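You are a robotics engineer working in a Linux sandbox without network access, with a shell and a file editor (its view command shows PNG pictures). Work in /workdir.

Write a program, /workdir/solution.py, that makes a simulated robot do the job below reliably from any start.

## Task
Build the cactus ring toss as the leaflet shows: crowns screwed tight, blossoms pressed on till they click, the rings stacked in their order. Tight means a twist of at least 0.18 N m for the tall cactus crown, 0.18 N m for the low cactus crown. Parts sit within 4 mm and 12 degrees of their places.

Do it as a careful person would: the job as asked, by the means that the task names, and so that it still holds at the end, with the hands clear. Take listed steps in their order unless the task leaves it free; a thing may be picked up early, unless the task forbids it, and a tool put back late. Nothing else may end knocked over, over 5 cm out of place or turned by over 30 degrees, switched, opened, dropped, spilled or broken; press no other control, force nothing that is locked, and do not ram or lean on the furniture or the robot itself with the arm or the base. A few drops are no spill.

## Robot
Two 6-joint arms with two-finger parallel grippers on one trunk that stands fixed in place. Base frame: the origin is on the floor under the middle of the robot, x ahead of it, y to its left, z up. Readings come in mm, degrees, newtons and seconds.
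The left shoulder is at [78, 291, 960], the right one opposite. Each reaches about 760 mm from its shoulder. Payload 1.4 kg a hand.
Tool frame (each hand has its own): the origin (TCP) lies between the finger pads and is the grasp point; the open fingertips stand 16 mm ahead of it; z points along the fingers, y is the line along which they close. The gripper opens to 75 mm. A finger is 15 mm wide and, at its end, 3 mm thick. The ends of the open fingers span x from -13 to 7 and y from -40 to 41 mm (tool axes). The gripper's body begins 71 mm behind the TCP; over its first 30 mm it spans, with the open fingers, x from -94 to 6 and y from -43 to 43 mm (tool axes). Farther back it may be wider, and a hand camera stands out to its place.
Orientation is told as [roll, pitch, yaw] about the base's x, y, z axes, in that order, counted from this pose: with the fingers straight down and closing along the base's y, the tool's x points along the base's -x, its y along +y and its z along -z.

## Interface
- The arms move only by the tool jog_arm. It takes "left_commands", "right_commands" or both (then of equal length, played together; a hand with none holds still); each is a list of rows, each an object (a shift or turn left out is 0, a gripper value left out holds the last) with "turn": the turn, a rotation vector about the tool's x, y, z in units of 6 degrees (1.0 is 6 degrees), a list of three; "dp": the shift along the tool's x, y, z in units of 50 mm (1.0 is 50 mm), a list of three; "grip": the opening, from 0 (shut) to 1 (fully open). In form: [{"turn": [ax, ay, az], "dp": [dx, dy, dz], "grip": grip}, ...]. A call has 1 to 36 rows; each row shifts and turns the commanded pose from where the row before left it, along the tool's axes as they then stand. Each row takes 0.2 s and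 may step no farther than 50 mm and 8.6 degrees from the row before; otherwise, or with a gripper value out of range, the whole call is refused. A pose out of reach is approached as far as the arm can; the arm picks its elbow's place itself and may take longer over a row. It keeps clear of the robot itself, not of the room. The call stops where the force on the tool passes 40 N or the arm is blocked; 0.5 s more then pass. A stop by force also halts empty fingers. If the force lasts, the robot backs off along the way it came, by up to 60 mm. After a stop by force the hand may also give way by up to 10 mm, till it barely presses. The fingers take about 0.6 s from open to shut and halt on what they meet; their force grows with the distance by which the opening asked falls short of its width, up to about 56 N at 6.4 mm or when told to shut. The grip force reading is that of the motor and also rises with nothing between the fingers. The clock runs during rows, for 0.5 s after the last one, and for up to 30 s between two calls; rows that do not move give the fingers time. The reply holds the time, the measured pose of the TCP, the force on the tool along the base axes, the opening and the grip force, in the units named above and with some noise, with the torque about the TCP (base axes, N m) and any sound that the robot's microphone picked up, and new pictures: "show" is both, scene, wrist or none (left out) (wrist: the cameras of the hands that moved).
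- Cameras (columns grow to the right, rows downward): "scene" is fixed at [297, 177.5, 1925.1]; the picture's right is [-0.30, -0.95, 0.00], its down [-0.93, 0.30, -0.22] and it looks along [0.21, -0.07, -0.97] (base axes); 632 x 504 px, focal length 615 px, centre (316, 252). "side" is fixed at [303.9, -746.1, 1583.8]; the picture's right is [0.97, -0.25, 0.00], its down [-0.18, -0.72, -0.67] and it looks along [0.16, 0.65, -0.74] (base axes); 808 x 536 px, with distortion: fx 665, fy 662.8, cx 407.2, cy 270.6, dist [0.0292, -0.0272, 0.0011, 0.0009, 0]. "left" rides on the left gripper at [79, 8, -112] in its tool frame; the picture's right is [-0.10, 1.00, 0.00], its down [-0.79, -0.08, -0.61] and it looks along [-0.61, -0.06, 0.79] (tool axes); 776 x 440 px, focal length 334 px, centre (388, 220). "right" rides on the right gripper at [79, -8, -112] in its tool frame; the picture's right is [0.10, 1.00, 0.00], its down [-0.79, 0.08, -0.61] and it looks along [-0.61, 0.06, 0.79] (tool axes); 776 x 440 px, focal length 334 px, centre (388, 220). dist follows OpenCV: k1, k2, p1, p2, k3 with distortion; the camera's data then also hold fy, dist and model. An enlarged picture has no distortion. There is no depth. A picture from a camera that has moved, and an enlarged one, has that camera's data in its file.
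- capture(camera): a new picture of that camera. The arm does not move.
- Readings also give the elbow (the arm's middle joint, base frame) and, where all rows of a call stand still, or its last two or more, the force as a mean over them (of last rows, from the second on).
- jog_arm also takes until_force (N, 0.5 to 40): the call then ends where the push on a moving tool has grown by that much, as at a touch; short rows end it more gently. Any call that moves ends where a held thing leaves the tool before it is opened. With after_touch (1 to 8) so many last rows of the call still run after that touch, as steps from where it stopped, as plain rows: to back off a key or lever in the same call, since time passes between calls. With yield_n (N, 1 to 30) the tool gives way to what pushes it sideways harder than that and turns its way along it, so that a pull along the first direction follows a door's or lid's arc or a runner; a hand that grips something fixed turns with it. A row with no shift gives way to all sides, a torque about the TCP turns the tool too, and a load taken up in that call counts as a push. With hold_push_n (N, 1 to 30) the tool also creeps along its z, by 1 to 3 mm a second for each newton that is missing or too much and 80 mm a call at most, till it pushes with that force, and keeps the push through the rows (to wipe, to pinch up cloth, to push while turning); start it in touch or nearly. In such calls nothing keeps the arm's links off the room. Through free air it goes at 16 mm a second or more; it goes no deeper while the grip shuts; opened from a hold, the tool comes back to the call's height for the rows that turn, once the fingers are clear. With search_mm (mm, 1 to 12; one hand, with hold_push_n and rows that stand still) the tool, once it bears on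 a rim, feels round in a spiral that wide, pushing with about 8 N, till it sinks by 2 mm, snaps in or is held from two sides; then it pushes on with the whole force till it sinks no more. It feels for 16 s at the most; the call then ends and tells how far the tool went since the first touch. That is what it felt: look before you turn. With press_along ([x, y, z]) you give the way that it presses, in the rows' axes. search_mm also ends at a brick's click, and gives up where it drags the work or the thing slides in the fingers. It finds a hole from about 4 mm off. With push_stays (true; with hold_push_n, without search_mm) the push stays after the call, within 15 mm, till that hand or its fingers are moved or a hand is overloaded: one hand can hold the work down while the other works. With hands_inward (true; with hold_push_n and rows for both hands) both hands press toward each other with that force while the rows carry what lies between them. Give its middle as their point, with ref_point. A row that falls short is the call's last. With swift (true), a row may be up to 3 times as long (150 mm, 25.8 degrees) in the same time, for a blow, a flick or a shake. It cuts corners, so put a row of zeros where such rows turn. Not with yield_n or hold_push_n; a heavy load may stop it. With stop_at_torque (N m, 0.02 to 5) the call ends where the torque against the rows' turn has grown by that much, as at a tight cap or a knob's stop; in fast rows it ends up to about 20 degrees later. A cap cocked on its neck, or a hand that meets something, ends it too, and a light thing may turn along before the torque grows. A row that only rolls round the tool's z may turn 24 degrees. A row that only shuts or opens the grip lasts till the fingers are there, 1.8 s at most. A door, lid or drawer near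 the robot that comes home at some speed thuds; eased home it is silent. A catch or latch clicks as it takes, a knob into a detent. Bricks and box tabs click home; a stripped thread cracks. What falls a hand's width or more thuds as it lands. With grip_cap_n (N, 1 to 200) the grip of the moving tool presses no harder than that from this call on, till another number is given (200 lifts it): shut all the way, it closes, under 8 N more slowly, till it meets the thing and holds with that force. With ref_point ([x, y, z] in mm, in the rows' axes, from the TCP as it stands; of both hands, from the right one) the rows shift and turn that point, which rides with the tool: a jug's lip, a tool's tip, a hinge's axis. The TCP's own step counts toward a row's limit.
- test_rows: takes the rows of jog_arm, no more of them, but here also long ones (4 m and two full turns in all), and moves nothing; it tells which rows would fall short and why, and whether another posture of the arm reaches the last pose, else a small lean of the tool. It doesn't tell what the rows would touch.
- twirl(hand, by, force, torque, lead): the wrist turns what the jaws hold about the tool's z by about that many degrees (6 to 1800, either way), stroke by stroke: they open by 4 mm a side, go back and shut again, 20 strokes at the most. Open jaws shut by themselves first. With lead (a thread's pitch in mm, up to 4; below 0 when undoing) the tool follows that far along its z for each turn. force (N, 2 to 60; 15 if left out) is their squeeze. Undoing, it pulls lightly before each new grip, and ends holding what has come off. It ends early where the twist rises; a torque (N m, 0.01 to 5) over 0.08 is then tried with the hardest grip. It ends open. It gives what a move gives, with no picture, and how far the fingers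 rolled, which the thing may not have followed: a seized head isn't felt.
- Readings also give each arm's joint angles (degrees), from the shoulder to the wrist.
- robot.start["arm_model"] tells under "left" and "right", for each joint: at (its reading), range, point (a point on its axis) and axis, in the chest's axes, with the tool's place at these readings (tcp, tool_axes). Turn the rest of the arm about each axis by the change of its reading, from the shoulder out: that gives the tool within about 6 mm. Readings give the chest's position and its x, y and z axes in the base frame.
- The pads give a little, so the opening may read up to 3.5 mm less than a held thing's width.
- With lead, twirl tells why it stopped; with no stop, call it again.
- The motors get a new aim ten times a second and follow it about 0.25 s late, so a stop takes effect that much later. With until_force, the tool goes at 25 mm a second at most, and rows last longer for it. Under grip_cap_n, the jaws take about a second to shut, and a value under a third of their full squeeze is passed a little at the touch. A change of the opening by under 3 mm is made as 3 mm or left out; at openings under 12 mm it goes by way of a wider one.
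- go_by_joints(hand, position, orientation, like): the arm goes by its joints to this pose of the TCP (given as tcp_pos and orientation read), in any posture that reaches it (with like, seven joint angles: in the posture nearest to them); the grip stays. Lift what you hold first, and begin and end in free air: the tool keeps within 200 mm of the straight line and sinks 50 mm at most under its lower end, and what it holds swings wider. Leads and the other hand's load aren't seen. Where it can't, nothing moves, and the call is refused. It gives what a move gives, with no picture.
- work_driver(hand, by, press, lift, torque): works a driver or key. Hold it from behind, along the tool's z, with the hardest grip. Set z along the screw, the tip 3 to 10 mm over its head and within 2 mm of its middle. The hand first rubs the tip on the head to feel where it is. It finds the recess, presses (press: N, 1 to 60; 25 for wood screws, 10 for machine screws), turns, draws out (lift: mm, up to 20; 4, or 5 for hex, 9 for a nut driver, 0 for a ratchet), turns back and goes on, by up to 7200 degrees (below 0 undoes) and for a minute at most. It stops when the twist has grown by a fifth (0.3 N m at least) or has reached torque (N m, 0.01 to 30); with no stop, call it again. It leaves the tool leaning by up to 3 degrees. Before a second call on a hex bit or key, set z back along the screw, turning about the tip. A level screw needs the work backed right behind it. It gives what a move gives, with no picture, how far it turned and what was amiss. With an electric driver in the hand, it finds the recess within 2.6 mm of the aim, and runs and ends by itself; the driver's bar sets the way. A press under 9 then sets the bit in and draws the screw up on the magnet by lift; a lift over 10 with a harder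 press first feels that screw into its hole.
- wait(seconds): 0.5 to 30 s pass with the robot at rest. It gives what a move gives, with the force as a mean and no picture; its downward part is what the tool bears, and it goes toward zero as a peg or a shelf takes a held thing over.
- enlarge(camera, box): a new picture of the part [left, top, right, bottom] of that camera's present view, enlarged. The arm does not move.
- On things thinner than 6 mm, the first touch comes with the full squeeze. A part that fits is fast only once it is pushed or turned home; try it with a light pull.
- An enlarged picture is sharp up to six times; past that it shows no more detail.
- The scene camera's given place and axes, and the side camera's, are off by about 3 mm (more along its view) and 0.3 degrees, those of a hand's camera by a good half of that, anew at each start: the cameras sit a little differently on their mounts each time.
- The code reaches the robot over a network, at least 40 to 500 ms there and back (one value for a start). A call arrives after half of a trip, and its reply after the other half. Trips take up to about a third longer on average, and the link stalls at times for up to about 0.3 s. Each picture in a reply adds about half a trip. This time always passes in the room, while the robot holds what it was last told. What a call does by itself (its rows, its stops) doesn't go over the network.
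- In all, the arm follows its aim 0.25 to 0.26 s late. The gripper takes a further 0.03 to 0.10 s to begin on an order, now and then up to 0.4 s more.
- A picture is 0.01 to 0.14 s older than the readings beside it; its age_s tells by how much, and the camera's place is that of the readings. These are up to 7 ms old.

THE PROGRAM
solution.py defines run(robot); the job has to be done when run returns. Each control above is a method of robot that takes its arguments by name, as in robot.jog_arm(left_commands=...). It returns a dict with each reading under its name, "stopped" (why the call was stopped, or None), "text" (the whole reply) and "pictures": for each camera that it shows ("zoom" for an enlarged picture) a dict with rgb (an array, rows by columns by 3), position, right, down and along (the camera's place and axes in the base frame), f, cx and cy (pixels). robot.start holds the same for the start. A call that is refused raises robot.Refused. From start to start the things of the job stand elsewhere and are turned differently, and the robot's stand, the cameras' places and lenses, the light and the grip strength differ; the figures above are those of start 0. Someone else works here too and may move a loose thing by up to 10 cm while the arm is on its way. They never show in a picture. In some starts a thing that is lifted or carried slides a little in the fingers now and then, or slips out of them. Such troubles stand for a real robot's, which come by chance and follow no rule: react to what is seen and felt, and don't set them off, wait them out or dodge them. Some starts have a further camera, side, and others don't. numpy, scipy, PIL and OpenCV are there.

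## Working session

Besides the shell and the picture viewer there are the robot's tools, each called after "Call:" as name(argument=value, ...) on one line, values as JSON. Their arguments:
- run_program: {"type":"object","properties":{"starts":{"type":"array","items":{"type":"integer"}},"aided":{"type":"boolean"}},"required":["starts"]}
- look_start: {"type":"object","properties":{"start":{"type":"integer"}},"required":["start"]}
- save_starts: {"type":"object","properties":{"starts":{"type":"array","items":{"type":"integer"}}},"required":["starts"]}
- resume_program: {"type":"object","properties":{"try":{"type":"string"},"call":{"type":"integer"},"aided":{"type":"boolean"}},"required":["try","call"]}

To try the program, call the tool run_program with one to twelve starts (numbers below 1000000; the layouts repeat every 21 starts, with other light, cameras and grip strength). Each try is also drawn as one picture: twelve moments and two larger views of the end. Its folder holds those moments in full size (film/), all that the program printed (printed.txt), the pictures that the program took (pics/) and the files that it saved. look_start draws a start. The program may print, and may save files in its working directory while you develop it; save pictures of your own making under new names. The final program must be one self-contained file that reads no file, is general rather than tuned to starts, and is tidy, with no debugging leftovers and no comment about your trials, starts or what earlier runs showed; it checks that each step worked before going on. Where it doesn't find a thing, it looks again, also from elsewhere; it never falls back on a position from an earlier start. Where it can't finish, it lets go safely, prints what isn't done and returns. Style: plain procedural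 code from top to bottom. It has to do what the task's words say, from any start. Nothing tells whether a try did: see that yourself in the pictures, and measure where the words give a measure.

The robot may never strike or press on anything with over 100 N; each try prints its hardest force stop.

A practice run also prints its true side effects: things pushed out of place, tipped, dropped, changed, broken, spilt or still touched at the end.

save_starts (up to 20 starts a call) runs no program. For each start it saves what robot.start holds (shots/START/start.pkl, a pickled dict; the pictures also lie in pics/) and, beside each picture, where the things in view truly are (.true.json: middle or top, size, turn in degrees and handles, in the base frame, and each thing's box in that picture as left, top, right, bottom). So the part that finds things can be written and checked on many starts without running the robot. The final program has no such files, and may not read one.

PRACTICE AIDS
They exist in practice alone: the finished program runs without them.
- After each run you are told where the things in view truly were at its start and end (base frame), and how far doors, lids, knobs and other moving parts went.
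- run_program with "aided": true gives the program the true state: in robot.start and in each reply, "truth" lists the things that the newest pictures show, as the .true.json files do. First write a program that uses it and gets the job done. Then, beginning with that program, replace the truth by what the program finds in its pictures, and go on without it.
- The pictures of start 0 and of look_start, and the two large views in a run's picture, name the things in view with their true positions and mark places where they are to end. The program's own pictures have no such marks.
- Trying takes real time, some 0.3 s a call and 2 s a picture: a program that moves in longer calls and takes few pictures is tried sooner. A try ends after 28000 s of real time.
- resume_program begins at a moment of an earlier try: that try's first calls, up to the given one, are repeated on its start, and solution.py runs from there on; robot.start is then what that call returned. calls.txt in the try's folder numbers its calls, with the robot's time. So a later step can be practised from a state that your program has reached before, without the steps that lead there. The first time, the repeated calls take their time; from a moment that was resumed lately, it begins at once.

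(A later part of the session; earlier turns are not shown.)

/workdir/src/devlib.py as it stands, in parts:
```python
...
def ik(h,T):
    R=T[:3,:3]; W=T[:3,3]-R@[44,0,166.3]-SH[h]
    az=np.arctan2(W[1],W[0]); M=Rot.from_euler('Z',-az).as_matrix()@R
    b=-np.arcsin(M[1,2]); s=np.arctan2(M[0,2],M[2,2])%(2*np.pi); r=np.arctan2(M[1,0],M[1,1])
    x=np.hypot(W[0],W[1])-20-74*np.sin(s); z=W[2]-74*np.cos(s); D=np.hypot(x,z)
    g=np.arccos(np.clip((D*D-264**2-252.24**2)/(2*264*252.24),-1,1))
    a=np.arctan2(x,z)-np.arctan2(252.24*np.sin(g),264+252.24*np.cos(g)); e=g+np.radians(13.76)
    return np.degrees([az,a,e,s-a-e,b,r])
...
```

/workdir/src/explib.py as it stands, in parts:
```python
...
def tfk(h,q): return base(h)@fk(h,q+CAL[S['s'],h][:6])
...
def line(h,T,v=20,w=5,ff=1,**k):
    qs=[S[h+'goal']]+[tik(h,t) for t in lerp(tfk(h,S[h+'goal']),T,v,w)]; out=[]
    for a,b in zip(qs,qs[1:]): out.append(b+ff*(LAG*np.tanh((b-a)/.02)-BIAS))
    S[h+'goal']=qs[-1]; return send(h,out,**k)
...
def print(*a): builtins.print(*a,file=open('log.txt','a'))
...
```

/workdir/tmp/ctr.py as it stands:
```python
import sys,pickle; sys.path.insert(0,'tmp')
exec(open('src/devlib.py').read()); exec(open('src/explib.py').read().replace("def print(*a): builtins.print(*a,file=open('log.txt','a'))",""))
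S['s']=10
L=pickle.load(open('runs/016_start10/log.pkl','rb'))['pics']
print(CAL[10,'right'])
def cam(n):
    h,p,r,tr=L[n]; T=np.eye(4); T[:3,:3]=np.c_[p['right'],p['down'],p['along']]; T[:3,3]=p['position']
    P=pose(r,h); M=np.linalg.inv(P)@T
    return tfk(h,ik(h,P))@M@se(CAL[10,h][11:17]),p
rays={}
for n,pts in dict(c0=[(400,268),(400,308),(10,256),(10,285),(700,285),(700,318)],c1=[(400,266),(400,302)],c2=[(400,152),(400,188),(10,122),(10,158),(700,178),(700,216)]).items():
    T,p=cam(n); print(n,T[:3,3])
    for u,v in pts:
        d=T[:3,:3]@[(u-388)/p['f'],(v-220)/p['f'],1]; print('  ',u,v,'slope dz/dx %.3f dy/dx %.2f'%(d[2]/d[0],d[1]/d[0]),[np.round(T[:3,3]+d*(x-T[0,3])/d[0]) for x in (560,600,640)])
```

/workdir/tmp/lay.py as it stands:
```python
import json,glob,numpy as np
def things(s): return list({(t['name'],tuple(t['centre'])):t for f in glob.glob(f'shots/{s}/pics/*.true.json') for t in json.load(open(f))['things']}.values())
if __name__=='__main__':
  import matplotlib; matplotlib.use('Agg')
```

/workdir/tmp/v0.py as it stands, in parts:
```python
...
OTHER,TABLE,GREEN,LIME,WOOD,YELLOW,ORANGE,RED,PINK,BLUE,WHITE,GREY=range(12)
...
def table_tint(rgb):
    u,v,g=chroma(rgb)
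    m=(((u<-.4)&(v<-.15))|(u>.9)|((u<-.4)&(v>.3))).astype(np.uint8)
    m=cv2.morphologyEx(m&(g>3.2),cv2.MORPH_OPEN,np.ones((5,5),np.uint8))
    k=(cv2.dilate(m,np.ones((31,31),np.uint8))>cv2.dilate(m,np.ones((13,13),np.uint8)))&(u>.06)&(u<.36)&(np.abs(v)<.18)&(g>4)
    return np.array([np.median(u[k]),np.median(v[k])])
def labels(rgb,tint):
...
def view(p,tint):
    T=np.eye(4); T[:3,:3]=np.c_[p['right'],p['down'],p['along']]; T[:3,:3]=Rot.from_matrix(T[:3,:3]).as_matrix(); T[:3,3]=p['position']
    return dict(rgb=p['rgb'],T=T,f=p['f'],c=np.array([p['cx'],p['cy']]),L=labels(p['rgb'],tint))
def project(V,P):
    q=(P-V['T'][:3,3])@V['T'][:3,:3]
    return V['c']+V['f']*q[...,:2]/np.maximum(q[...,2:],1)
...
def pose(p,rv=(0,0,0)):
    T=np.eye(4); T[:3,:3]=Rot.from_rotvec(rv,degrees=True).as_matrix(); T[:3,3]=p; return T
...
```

View /workdir/tmp/a.png

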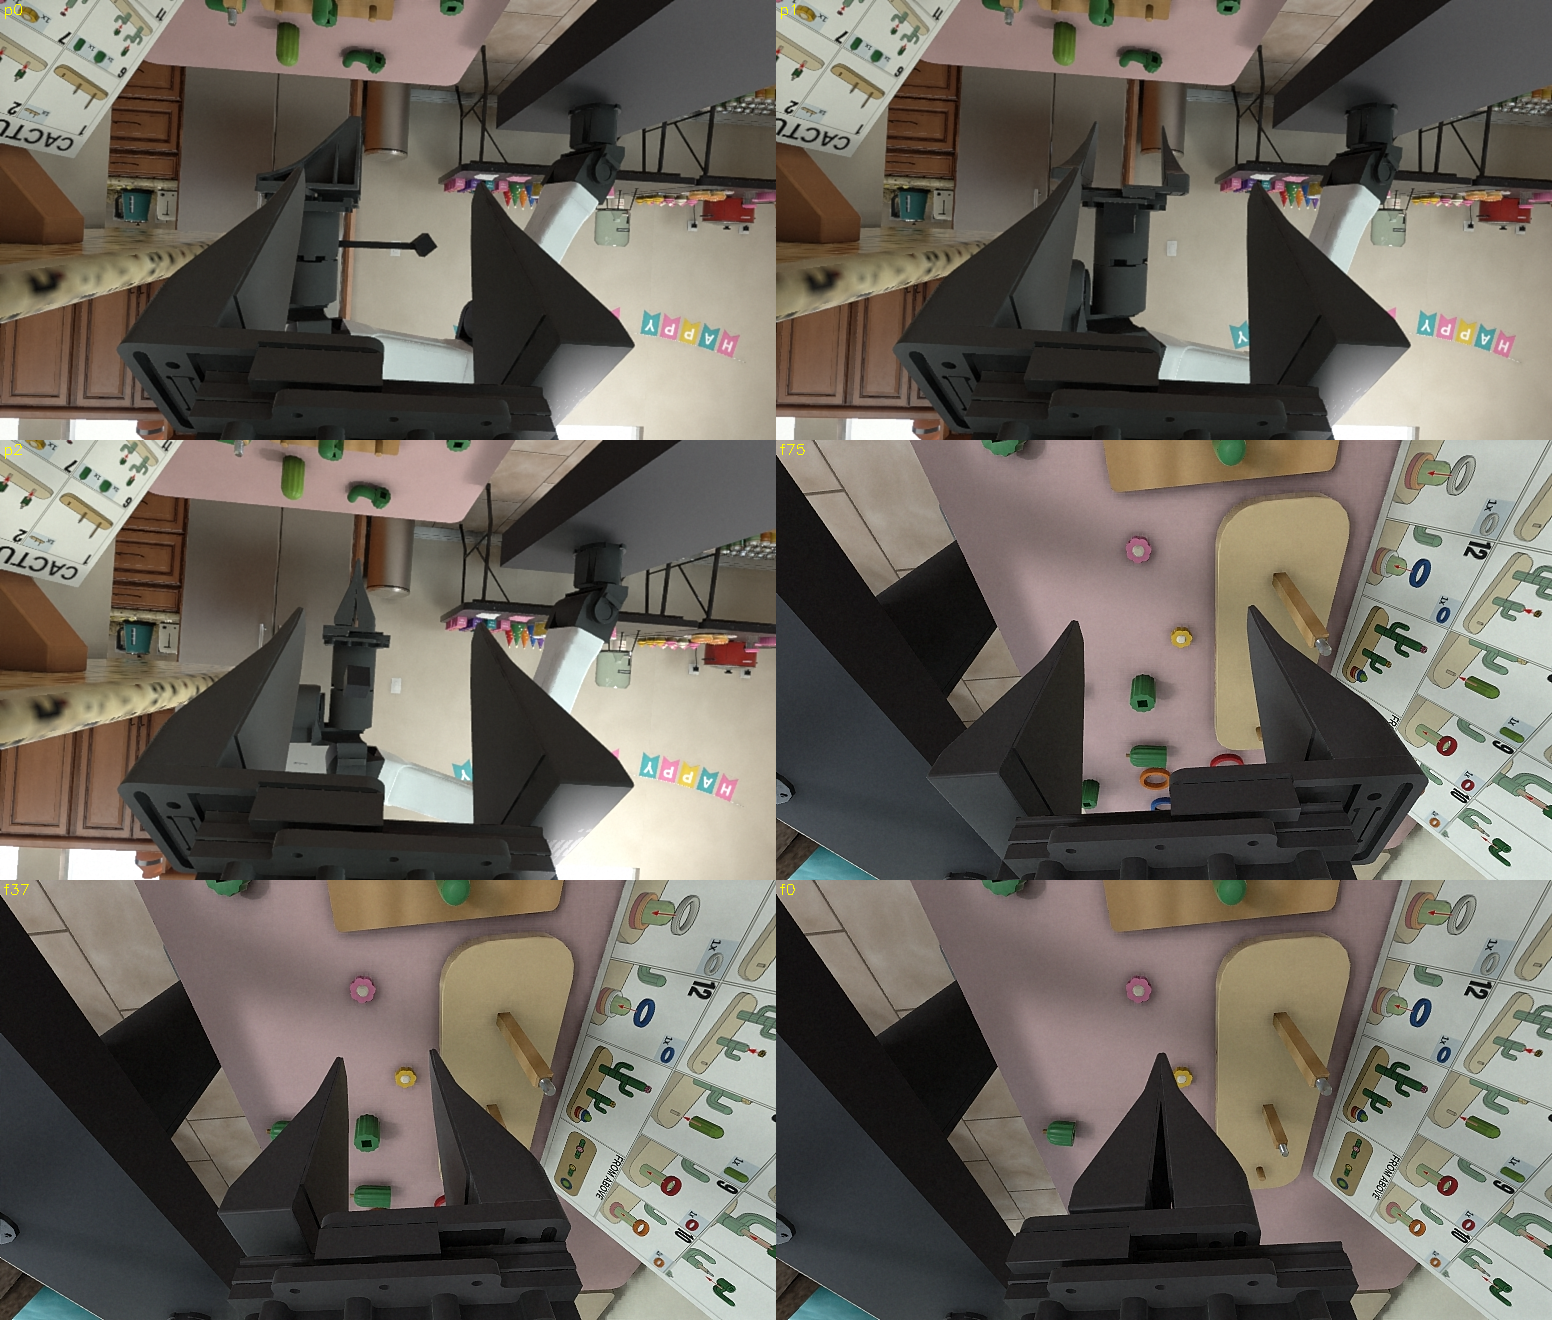

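```bash
cd /workdir; cat > tmp/ctr2.py <<'E'
exec(open('tmp/ctr.py').read().split("rays={}")[0])
ims=[]
for n,plane in (('p0',('y',-40)),('p1',('x',-20)),('p2',('x',0))):
    T,p=cam(n); r=L[n][2]; G=tfk('left',ik('left',pose(r,'left')))
    a=np.arange(-170,110,.5); z=np.arange(-290,40,.5); A,Z=np.meshgrid(a,z)
    P=np.stack([A,A*0+plane[1],Z] if plane[0]=='y' else [A*0+plane[1],A,Z],-1)@G[:3,:3].T+G[:3,3]
    q=(P-T[:3,3])@T[:3,:3]; uv=(q[...,:2]/q[...,2:]*p['f']+[387.5,219.5]).astype('f4')
    im=cv2.remap(cv2.convertScaleAbs(p['rgb'][:,:,::-1],alpha=1.5),uv[...,0],uv[...,1],cv2.INTER_CUBIC)
    for v in range(-160,110,20): cv2.line(im,(2*(v+170),0),(2*(v+170),659),(0,255,255) if v==0 else (0,140,140),1); cv2.putText(im,str(v),(2*(v+170)-12,12),0,.33,(0,0,255))
    for v in range(-280,40,20): cv2.line(im,(0,2*(v+290)),(559,2*(v+290)),(0,255,255) if v==0 else (0,140,140),1); cv2.putText(im,str(v),(0,2*(v+290)),0,.33,(0,0,255))
    ims.append(im); print(np.linalg.inv(G)@T[:,3])
cv2.imwrite('tmp/a.png',np.hstack(ims))
E
python tmp/ctr2.py
```

```text
[-0.2  0.1  0.5  0.2  0.2  0.7  1.   0.8  3.6 -0.5 -0.1 -1.1 -0.7  2.9 -0.  -0.1 -0. ]
[  21.1 -393.   -91.2    1. ]
[-394.   -25.5  -93.7    1. ]
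[393.1  17.9 -97.8   1. ]
```

View /workdir/tmp/a.png

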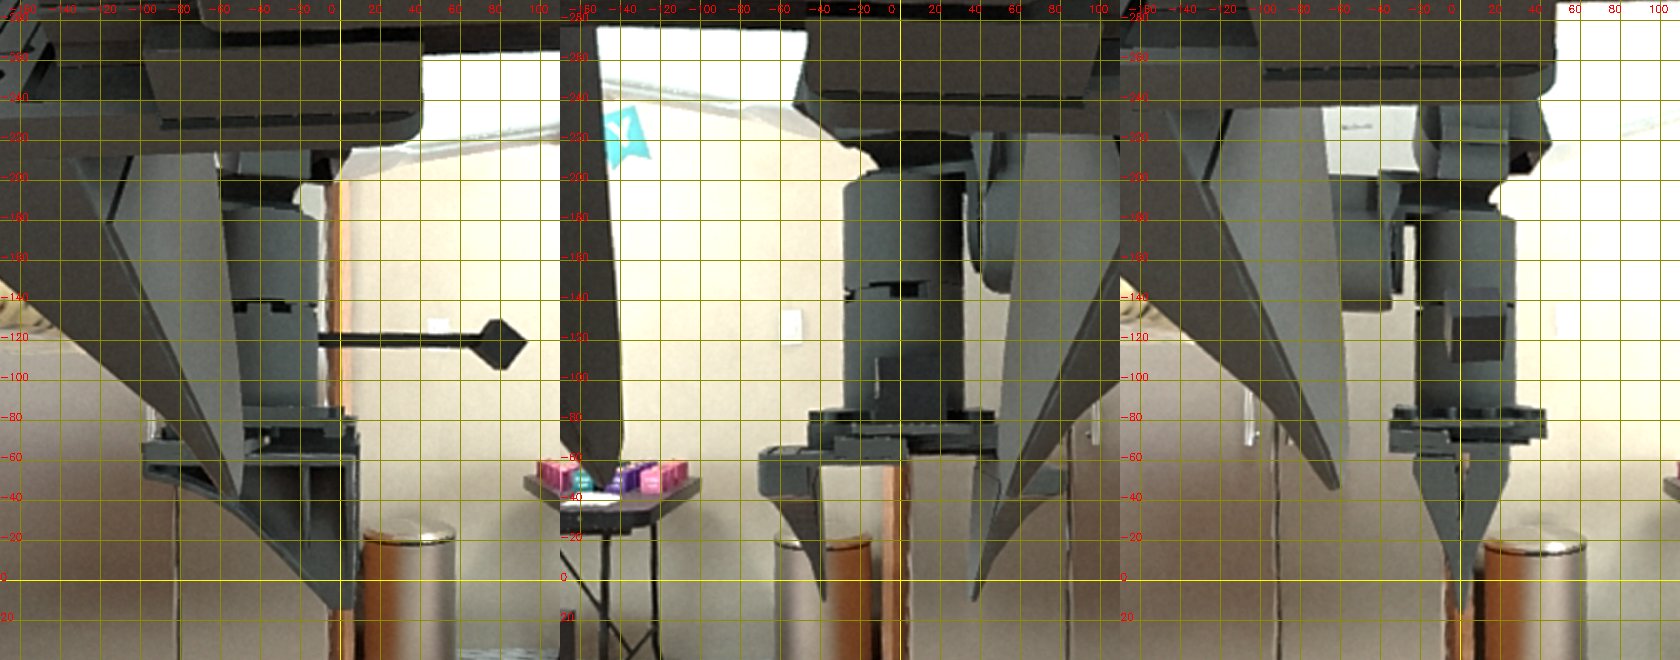

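```bash
cd /workdir
cat > tmp/l2.py <<'E'
import sys,pickle; sys.path.insert(0,'tmp')
from lay import *
from v0 import *
for s in range(20):
    th=things(s); b=[t for t in th if t['name']=='game board'][0]
    st=pickle.load(open(f'shots/{s}/start.pkl','rb')); p=st['pictures']['scene']
    o=f"{s} B({b['centre'][0]:.0f},{b['centre'][1]:.0f},{b['yaw']:.0f}) cam{np.round(p['position']).astype(int)} "
    for key,n in (('arm','A'),('crown','C'),('barrel','Ba'),('trunk','T'),('bloss','F'),('ring','R')):
        seen=[]
        for t in th:
            if key in t['name'] and 'leaflet' not in t['name'] and not any(np.allclose(t['centre'],c,atol=2) for c in seen):
                seen.append(t['centre'])
                if key in('arm',) or (key=='crown' and t['tilt']<85) or (key!='crown' and (t['tilt']>1 or t['centre'][2]-t['size'][2]/2>722)): o+=f"{n}({t['centre'][0]:.0f},{t['centre'][1]:.0f},{t['centre'][2]-720:.0f},t{t['tilt']:.0f}) "
    print(o)
print(set(t['name'] for s in range(20) for t in things(s)))
print([t for t in things(3) if 'rack' in t['name'] or 'leaf' in t['name'] or 'stand' in t['name']])
E
python tmp/l2.py
```

```text
0 B(676,37,90) cam[ 297  178 1925] A(799,462,14,t90) A(491,256,14,t90) A(794,346,14,t90) 
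1 B(555,30,-90) cam[ 184 -177 1828] A(702,291,14,t90) A(628,395,30,t12) A(540,294,26,t90) 
2 B(609,-27,-89) cam[ 636 -167 1823] A(699,270,14,t90) A(624,325,40,t26) A(448,-7,14,t90) 
3 B(613,40,-96) cam[ 727  -20 1858] A(665,290,26,t90) A(321,281,14,t90) A(723,348,26,t90) 
4 B(685,97,-90) cam[ 298 -227 1860] A(556,371,26,t90) A(787,308,14,t90) A(534,191,14,t90) 
5 B(605,-70,-90) cam[ 270 -191 1811] A(765,126,14,t90) A(536,230,40,t32) A(517,335,14,t90) 
6 B(582,58,-90) cam[ 591 -121 1872] A(311,471,14,t90) A(334,176,30,t12) A(782,414,14,t90) 
7 B(521,98,-92) cam[ 181 -246 1807] A(390,369,38,t13) A(231,438,14,t90) A(634,384,14,t90) 
8 B(678,-100,-91) cam[ 526  -56 1864] A(447,21,14,t90) A(690,148,26,t90) A(436,233,30,t12) 
9 B(607,31,-97) cam[  32  -70 1836] A(743,375,14,t90) A(392,299,14,t90) A(382,199,14,t90) 
10 B(533,18,-90) cam[ 671   10 1839] A(622,298,14,t90) A(475,273,43,t2) A(424,467,14,t90) 
11 B(532,68,-91) cam[ 156  -63 1895] A(250,96,14,t90) A(792,292,14,t90) A(248,386,14,t90) 
12 B(513,50,-86) cam[ 468  -16 1911] A(482,489,14,t90) A(566,358,43,t2) A(724,362,14,t90) 
13 B(566,11,-86) cam[  32 -288 2183] A(303,391,14,t90) A(567,303,26,t90) A(722,369,14,t90) 
14 B(489,-131,-87) cam[  74 -298 1752] A(210,134,14,t90) A(384,116,19,t98) A(286,224,14,t90) 
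15 B(555,30,-90) cam[ 132 -436 2050] A(259,307,14,t90) A(407,258,28,t31) A(409,199,25,t51) 
16 B(467,143,-89) cam[ 244 -171 1838] A(196,129,14,t90) A(301,173,14,t90) A(699,461,14,t90) 
17 B(579,-85,-91) cam[ 122  236 1842] A(433,131,14,t90) A(604,126,14,t90) A(729,150,14,t90) 
18 B(564,32,-90) cam[ 696  -47 2168] A(683,310,14,t90) A(509,408,30,t12) A(533,218,14,t90) 
19 B(615,-86,-93) cam[ 620 -122 1843] A(473,42,14,t90) A(345,324,14,t90) A(581,145,34,t39) 
{'short trunk piece', 'game board', 'tall cactus crown', 'low cactus crown', 'cactus arm', 'long trunk piece', 'barrel cactus', 'toss ring', 'cactus blossom'}
[]
```

```bash
cd /workdir; cat > tmp/l3.py <<'E'
import sys,pickle; sys.path.insert(0,'tmp')
from lay import *
from v0 import *
ims=[]
for s in range(20):
    th=things(s); b=[t for t in th if t['name']=='game board'][0]
    st=pickle.load(open(f'shots/{s}/start.pkl','rb')); p=st['pictures']['scene']
    V=view(p,table_tint(p['rgb'])); yaw=(b['yaw']+180)%180-90
    R=Rot.from_euler('z',yaw,degrees=True).as_matrix()
    Y,X=np.meshgrid(np.arange(560,-560,-3.),np.arange(330,-400,-3.))
    def ortho(z):
        P=np.stack([X,Y,X*0],-1)@R.T+[*b['centre'][:2],z]; return cv2.remap(p['rgb'][:,:,::-1],*(project(V,P)-.5).astype('f4').transpose(2,0,1),cv2.INTER_LINEAR)
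    im=ortho(720); c=ortho(1124)
    g=cv2.cvtColor(c,cv2.COLOR_BGR2GRAY).astype('f4'); L=labels(c[:,:,::-1].copy(),table_tint(p['rgb']))
    m=cv2.morphologyEx(np.isin(L,(WOOD,YELLOW,ORANGE,LIME)).astype('u1'),cv2.MORPH_CLOSE,np.ones((9,9),'u1')); n,lab,stt,_=cv2.connectedComponentsWithStats(cv2.morphologyEx(m,cv2.MORPH_OPEN,np.ones((5,5),'u1')))
    k=[i for i in range(1,n) if stt[i,2]>100]
    e=[]
    for y in (300,150,0,-150,-300):
        col=np.isin(lab[:,int((560-y)/3)],k)&(X[:,0]>30); e.append(int(X[col,0].min()) if col.any() else None)
    print(s,{c:('dist' in q, q['rgb'].shape[:2],round(q['f'])) for c,q in st['pictures'].items() if c!='side'},yaw,e)
    for x in (100,200): cv2.line(im,(0,(330-x)//3),(400,(330-x)//3),(0,255,255),1)
    for y in (-200,0,200): cv2.line(im,((560-y)//3,0),((560-y)//3,90),(0,255,255),1)
    cv2.putText(im,str(s),(3,235),0,.6,(0,255,255),2); ims.append(im)
cv2.imwrite('tmp/a.png',np.vstack([np.hstack(ims[i:i+5]) for i in range(0,20,5)]))
E
python tmp/l3.py
```

```text
0 {'scene': (False, (504, 632), 615), 'right': (False, (440, 776), 334), 'left': (False, (440, 776), 334)} 0.0 [None, None, None, None, None]
1 {'scene': (False, (504, 632), 570), 'right': (False, (440, 776), 334), 'left': (False, (440, 776), 334)} 0.0 [None, None, None, None, None]
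2 {'scene': (False, (504, 632), 536), 'right': (False, (440, 776), 334), 'left': (False, (440, 776), 334)} 1.0 [129, 126, 123, 96, 117]
3 {'scene': (False, (504, 632), 692), 'right': (False, (440, 776), 334), 'left': (False, (440, 776), 334)} -6.0 [None, None, None, None, None]
4 {'scene': (False, (504, 632), 655), 'right': (False, (440, 776), 334), 'left': (False, (440, 776), 334)} 0.0 [None, None, None, None, None]
5 {'scene': (False, (504, 632), 636), 'right': (False, (440, 776), 334), 'left': (False, (440, 776), 334)} 0.0 [None, None, None, None, None]
6 {'scene': (False, (504, 632), 563), 'right': (False, (440, 776), 334), 'left': (False, (440, 776), 334)} 0.0 [105, 108, 102, 81, 108]
7 {'scene': (False, (504, 632), 590), 'right': (False, (440, 776), 334), 'left': (False, (440, 776), 334)} -2.0 [None, None, None, None, None]
8 {'scene': (False, (504, 632), 468), 'right': (False, (440, 776), 334), 'left': (False, (440, 776), 334)} -1.0 [96, 99, 105, 111, 129]
9 {'scene': (False, (504, 632), 658), 'right': (False, (440, 776), 334), 'left': (False, (440, 776), 334)} -7.0 [None, None, None, None, None]
10 {'scene': (False, (504, 632), 587), 'right': (False, (440, 776), 334), 'left': (False, (440, 776), 334)} 0.0 [96, 33, 33, 93, 96]
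11 {'scene': (False, (504, 632), 580), 'right': (False, (440, 776), 334), 'left': (False, (440, 776), 334)} -1.0 [None, 90, 96, 96, None]
12 {'scene': (False, (504, 632), 542), 'right': (False, (440, 776), 334), 'left': (False, (440, 776), 334)} 4.0 [141, 129, 120, 99, None]
13 {'scene': (False, (504, 632), 692), 'right': (False, (440, 776), 334), 'left': (False, (440, 776), 334)} 4.0 [126, 120, 108, 96, 165]
14 {'scene': (False, (504, 632), 607), 'right': (False, (440, 776), 334), 'left': (False, (440, 776), 334)} 3.0 [None, None, None, None, None]
15 {'scene': (False, (504, 632), 692), 'right': (False, (440, 776), 334), 'left': (False, (440, 776), 334)} 0.0 [None, None, 90, 117, 117]
16 {'scene': (False, (504, 632), 541), 'right': (False, (440, 776), 334), 'left': (False, (440, 776), 334)} 1.0 [None, 114, 117, 108, None]
17 {'scene': (False, (504, 632), 592), 'right': (False, (440, 776), 334), 'left': (False, (440, 776), 334)} -1.0 [None, None, None, None, None]
18 {'scene': (False, (504, 632), 692), 'right': (False, (440, 776), 334), 'left': (False, (440, 776), 334)} 0.0 [120, 120, 33, 33, 117]
19 {'scene': (False, (504, 632), 548), 'right': (False, (440, 776), 334), 'left': (False, (440, 776), 334)} -3.0 [102, 102, 117, 114, None]
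```

View /workdir/tmp/a.png

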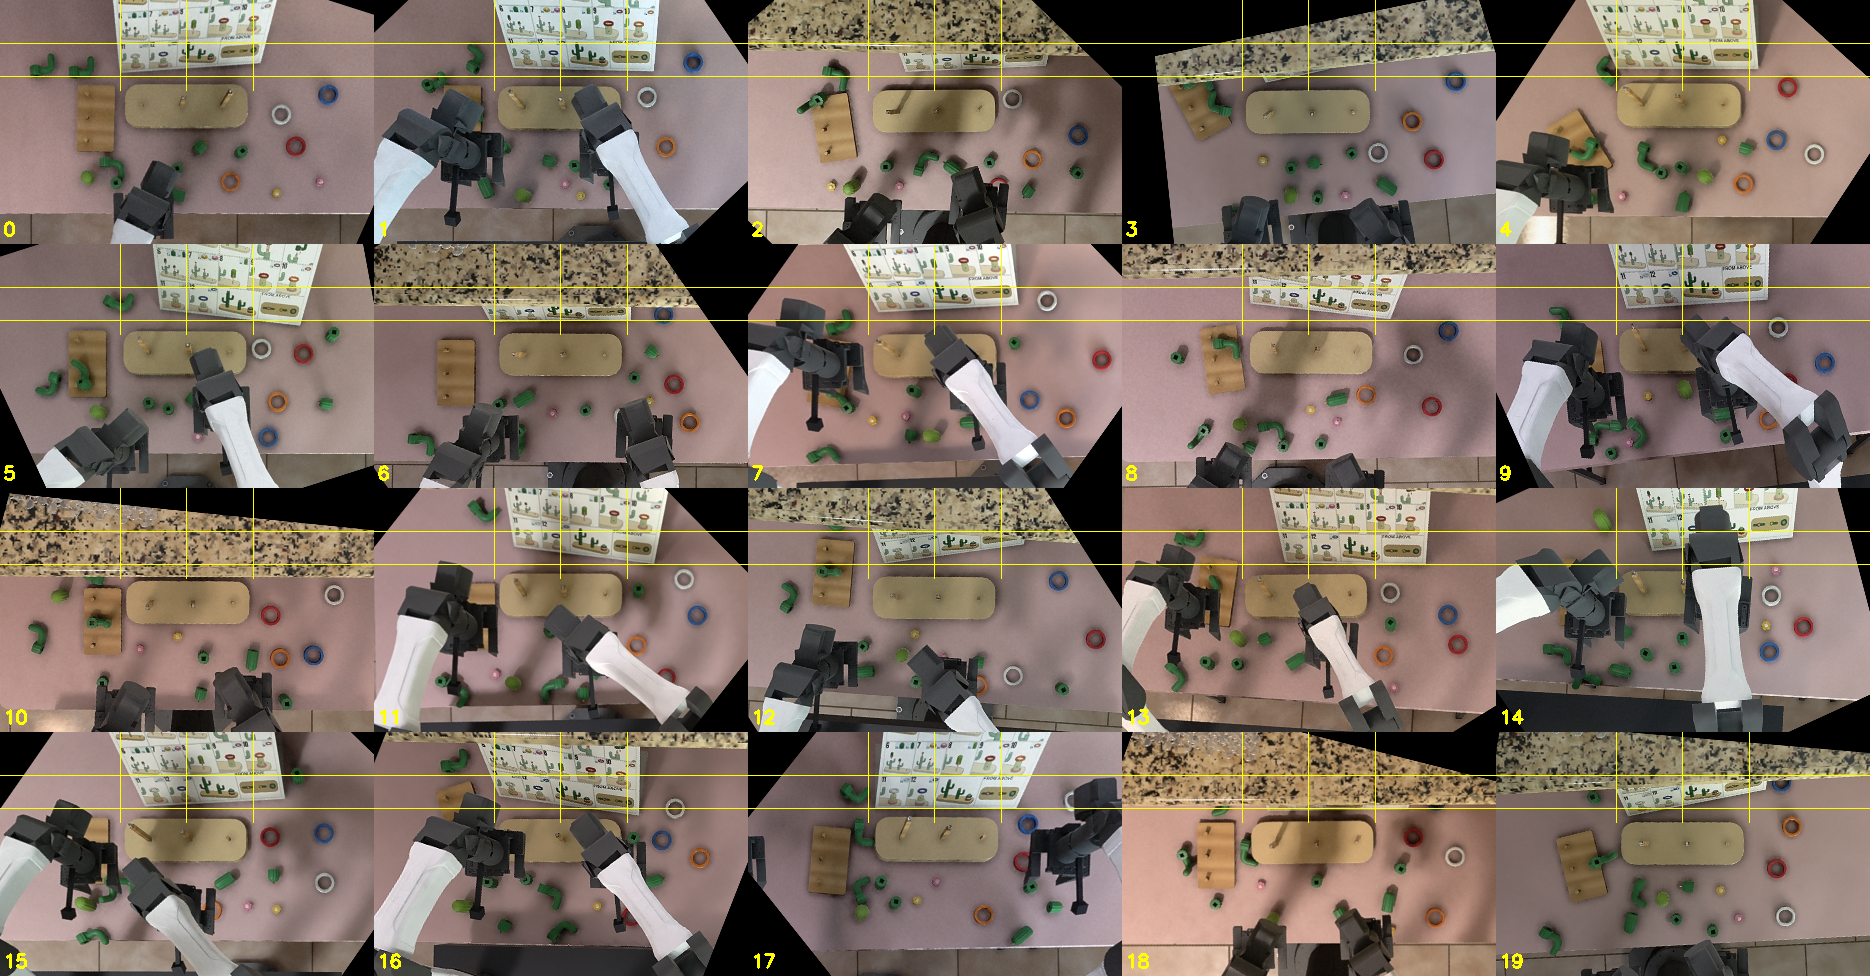

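```bash
cd /workdir
cat > tmp/l4.py <<'E'
import sys,pickle; sys.path.insert(0,'tmp')
from lay import *
from v0 import *
ims=[]
for s in (10,18,2):
    st=pickle.load(open(f'shots/{s}/start.pkl','rb')); p=st['pictures']['scene']; V=view(p,table_tint(p['rgb']))
    Y,X=np.meshgrid(np.arange(500,-500,-2.),np.arange(250,-150,-2.))
    im=cv2.remap(cv2.convertScaleAbs(p['rgb'][:,:,::-1],alpha=1.6),*(project(V,np.stack([X,Y,X*0+893],-1))-.5).astype('f4').transpose(2,0,1),cv2.INTER_LINEAR)
    for x in (0,100,150): cv2.line(im,(0,(250-x)//2),(500,(250-x)//2),(0,255,255),1)
    for y in (-400,0,400): cv2.line(im,((500-y)//2,0),((500-y)//2,200),(0,255,255),1)
    ims.append(im)
L=pickle.load(open('runs/009_start10/log.pkl','rb'))
print([t for t,r in L])
b=np.hstack(ims)
hv=[r['pictures']['left']['rgb'][:,:,::-1] for t,r in L if t=='left']
c=np.vstack([np.hstack([cv2.resize(i,(375,213),interpolation=cv2.INTER_AREA) for i in hv[k:k+4]]) for k in (0,4,8)])
cv2.imwrite('tmp/a.png',np.vstack([b,c]))
for t,r in L:
    if t=='left': print(r['left_tcp_pos'],r['left_orientation'])
print(st.keys(), st['text'][:10], [(k,type(v)) for k,v in st['pictures']['left'].items()])
E
python tmp/l4.py
```

```text
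['scene', 'side', 'game board', 'game board', 'long trunk piece', 'long trunk piece', 'cactus arm', 'cactus arm', 'short trunk piece', 'short trunk piece', 'cactus arm', 'cactus arm', 'cactus arm', 'cactus arm', 'barrel cactus', 'barrel cactus', 'toss ring', 'toss ring', 'tall cactus crown', 'tall cactus crown', 'cactus blossom', 'cactus blossom', 'low cactus crown', 'low cactus crown', 'left', 'left', 'left', 'left', 'left', 'left', 'left', 'left', 'left', 'left', 'left', 'left', 'left', 'left', 'right', 'right', 'right', 'right', 'right', 'right', 'right', 'right', 'right', 'right', 'right', 'right', 'right', 'right']
[492.7, 96.2, 952.6] [-0.7, -18.7, -81.5]
[474.8, 111.2, 921.4] [-8.9, 26.7, 54.3]
[331.2, -4.8, 946.5] [-3.2, -20.4, -10.7]
[490.3, 123.6, 930.5] [-20.2, -25.6, 3.6]
[385.2, 48.8, 963.8] [-1.3, -15.4, -28.6]
[483.9, 143.1, 922.9] [-10.2, -26.9, -49.8]
[445.9, 305.4, 976.7] [-10.6, -20.8, -36.3]
[377.5, 46.9, 969.0] [2.8, -17.1, -43.9]
[427.4, 206.9, 954.9] [-2.7, -9.8, -56.2]
[334.1, 189.4, 972.1] [-18.4, -22.4, -14.1]
[422.8, 223.2, 910.5] [-15.6, -28.9, -36.9]
[406.5, 193.5, 906.4] [-8.2, -30.6, -24.0]
[442.6, 112.8, 906.3] [7.2, -25.6, -40.1]
[387.1, 323.7, 930.4] [16.4, -22.5, -83.0]
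dict_keys(['stopped', 'text', 't', 'left_tcp_pos', 'left_orientation', 'left_ft_force', 'left_ft_torque', 'left_opening', 'left_gripper_force', 'left_joint angles', 'left_elbow', 'right_tcp_pos', 'right_orientation', 'right_ft_force', 'right_ft_torque', 'right_opening', 'right_gripper_force', 'right_joint angles', 'right_elbow', 'chest position', 'chest axes', 'pictures', 'arm_model']) t: 0.0
lef [('position', <class 'numpy.ndarray'>), ('right', <class 'numpy.ndarray'>), ('down', <class 'numpy.ndarray'>), ('along', <class 'numpy.ndarray'>), ('f', <class 'float'>), ('cx', <class 'float'>), ('cy', <class 'float'>), ('age_s', <class 'float'>), ('rgb', <class 'numpy.ndarray'>)]
```

View /workdir/tmp/a.png

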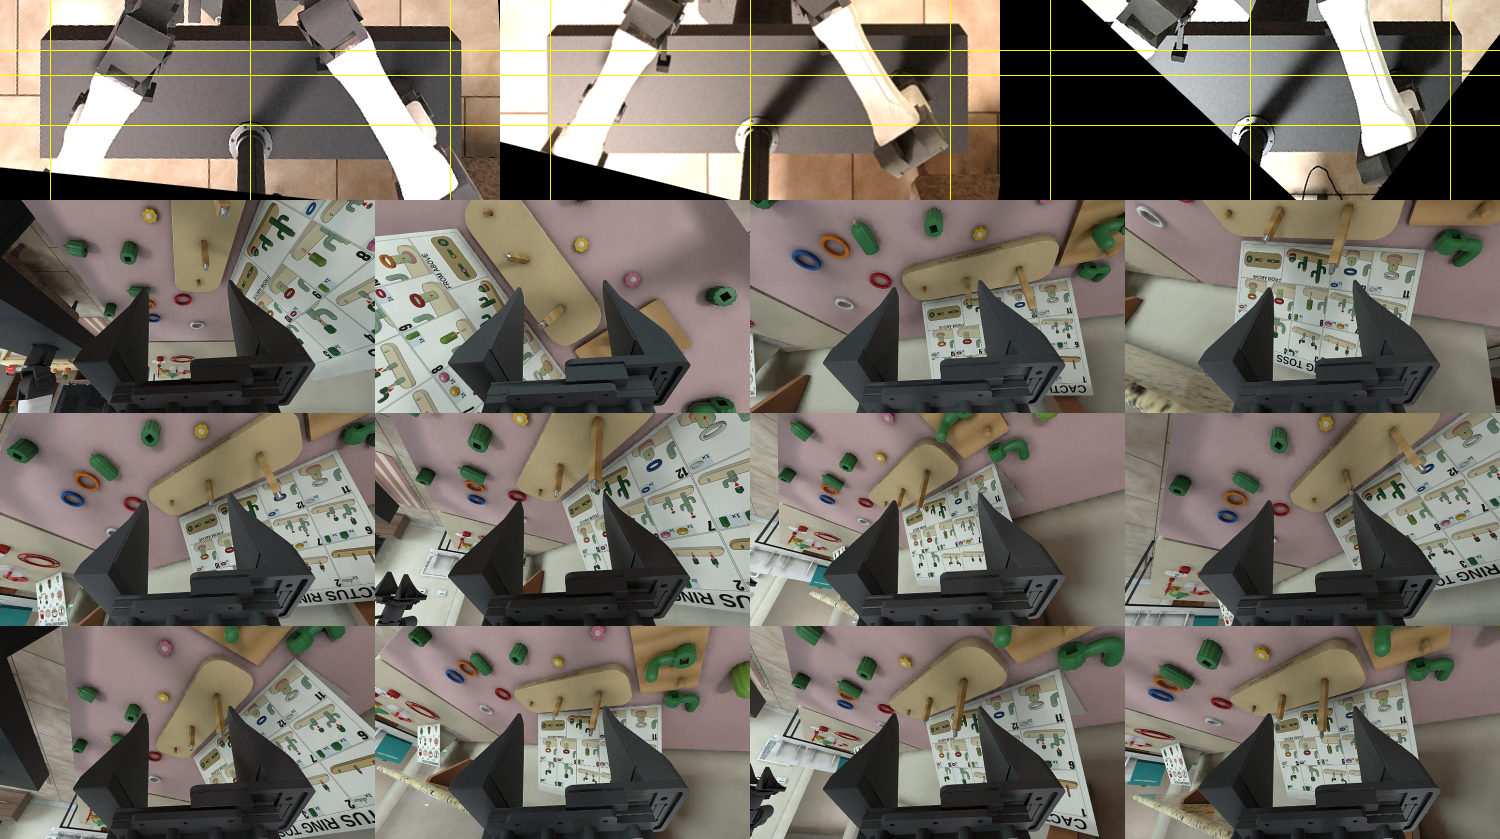

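```bash
cd /workdir
df -h /workdir | tail -1; ls runs/016_start10/pics | head; cat runs/016_start10/pics/$(ls runs/016_start10/pics | grep json | head -1); head -5 runs/016_start10/calls.txt; python - <<'E'
import pickle
L=pickle.load(open('runs/009_start10/log.pkl','rb'))
for i in (0,4): print({k:{a:b for a,b in v.items() if a!='rgb'} for k,v in L[i][1]['pictures'].items()}, L[i][1].keys(), L[i][1]['text'][:300])
print(L[30][1]['pictures']['left']['right'], L[30][1]['pictures']['left']['position'], L[30][1].keys())
E
grep -h "sound\|click\|thud" runs/*/log.txt runs/*/printed.txt | head -5
```

```text
/dev/vda        252G  2.2G   80G   3% /
000_left.json
000_left.png
000_right.json
000_right.png
000_scene.json
000_scene.png
000_side.json
000_side.png
003_right.json
003_right.png
{"position": [219.4, 156.6, 1094.0], "right": [0.1006, 0.9949, -0.0088], "down": [0.7888, -0.0744, 0.61], "along": [0.6062, -0.0684, -0.7923], "f": 333.5, "cx": 388.0, "cy": 220.0, "age_s": 0.047}1 1.2 s go_by_joints
2 2.7 s go_by_joints
3 3.0 s capture
4 7.5 s jog_arm
5 7.7 s capture
{'scene': {'position': array([ 671. ,    9.6, 1838.6]), 'right': array([0.1008, 0.9949, 0.    ]), 'down': array([ 0.9514, -0.0964, -0.2926]), 'along': array([-0.2911,  0.0295, -0.9562]), 'f': 587.0, 'cx': 316.0, 'cy': 252.0, 'age_s': 0.028}} dict_keys(['stopped', 'text', 'taken', 'truth', 'pictures']) taken
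{'zoom': {'position': array([ 671. ,    9.6, 1838.6]), 'right': array([0.1008, 0.9949, 0.    ]), 'down': array([ 0.9514, -0.0964, -0.2926]), 'along': array([-0.2911,  0.0295, -0.9562]), 'f': 3283.2, 'cx': 514.5, 'cy': 134.5, 'age_s': 0.032}} dict_keys(['stopped', 'text', '5.59 times; it has an f, cx and cy of its own', 'truth', 'pictures']) 5.59 times; it has an f, cx and cy of its own
[ 0.7054  0.6957 -0.1361] [ 371.6  395.  1050.1] dict_keys(['stopped', 'text', 't', 'left_tcp_pos', 'left_orientation', 'left_ft_force', 'left_ft_torque', 'left_opening', 'left_gripper_force', 'left_joint angles', 'left_elbow', 'right_tcp_pos', 'right_orientation', 'right_ft_force', 'right_ft_torque', 'right_opening', 'right_gripper_force', 'right_joint angles', 'right_elbow', "left joints allow a turn about the tool's z of", 'chest position', 'chest axes', 'truth', 'pictures'])
```

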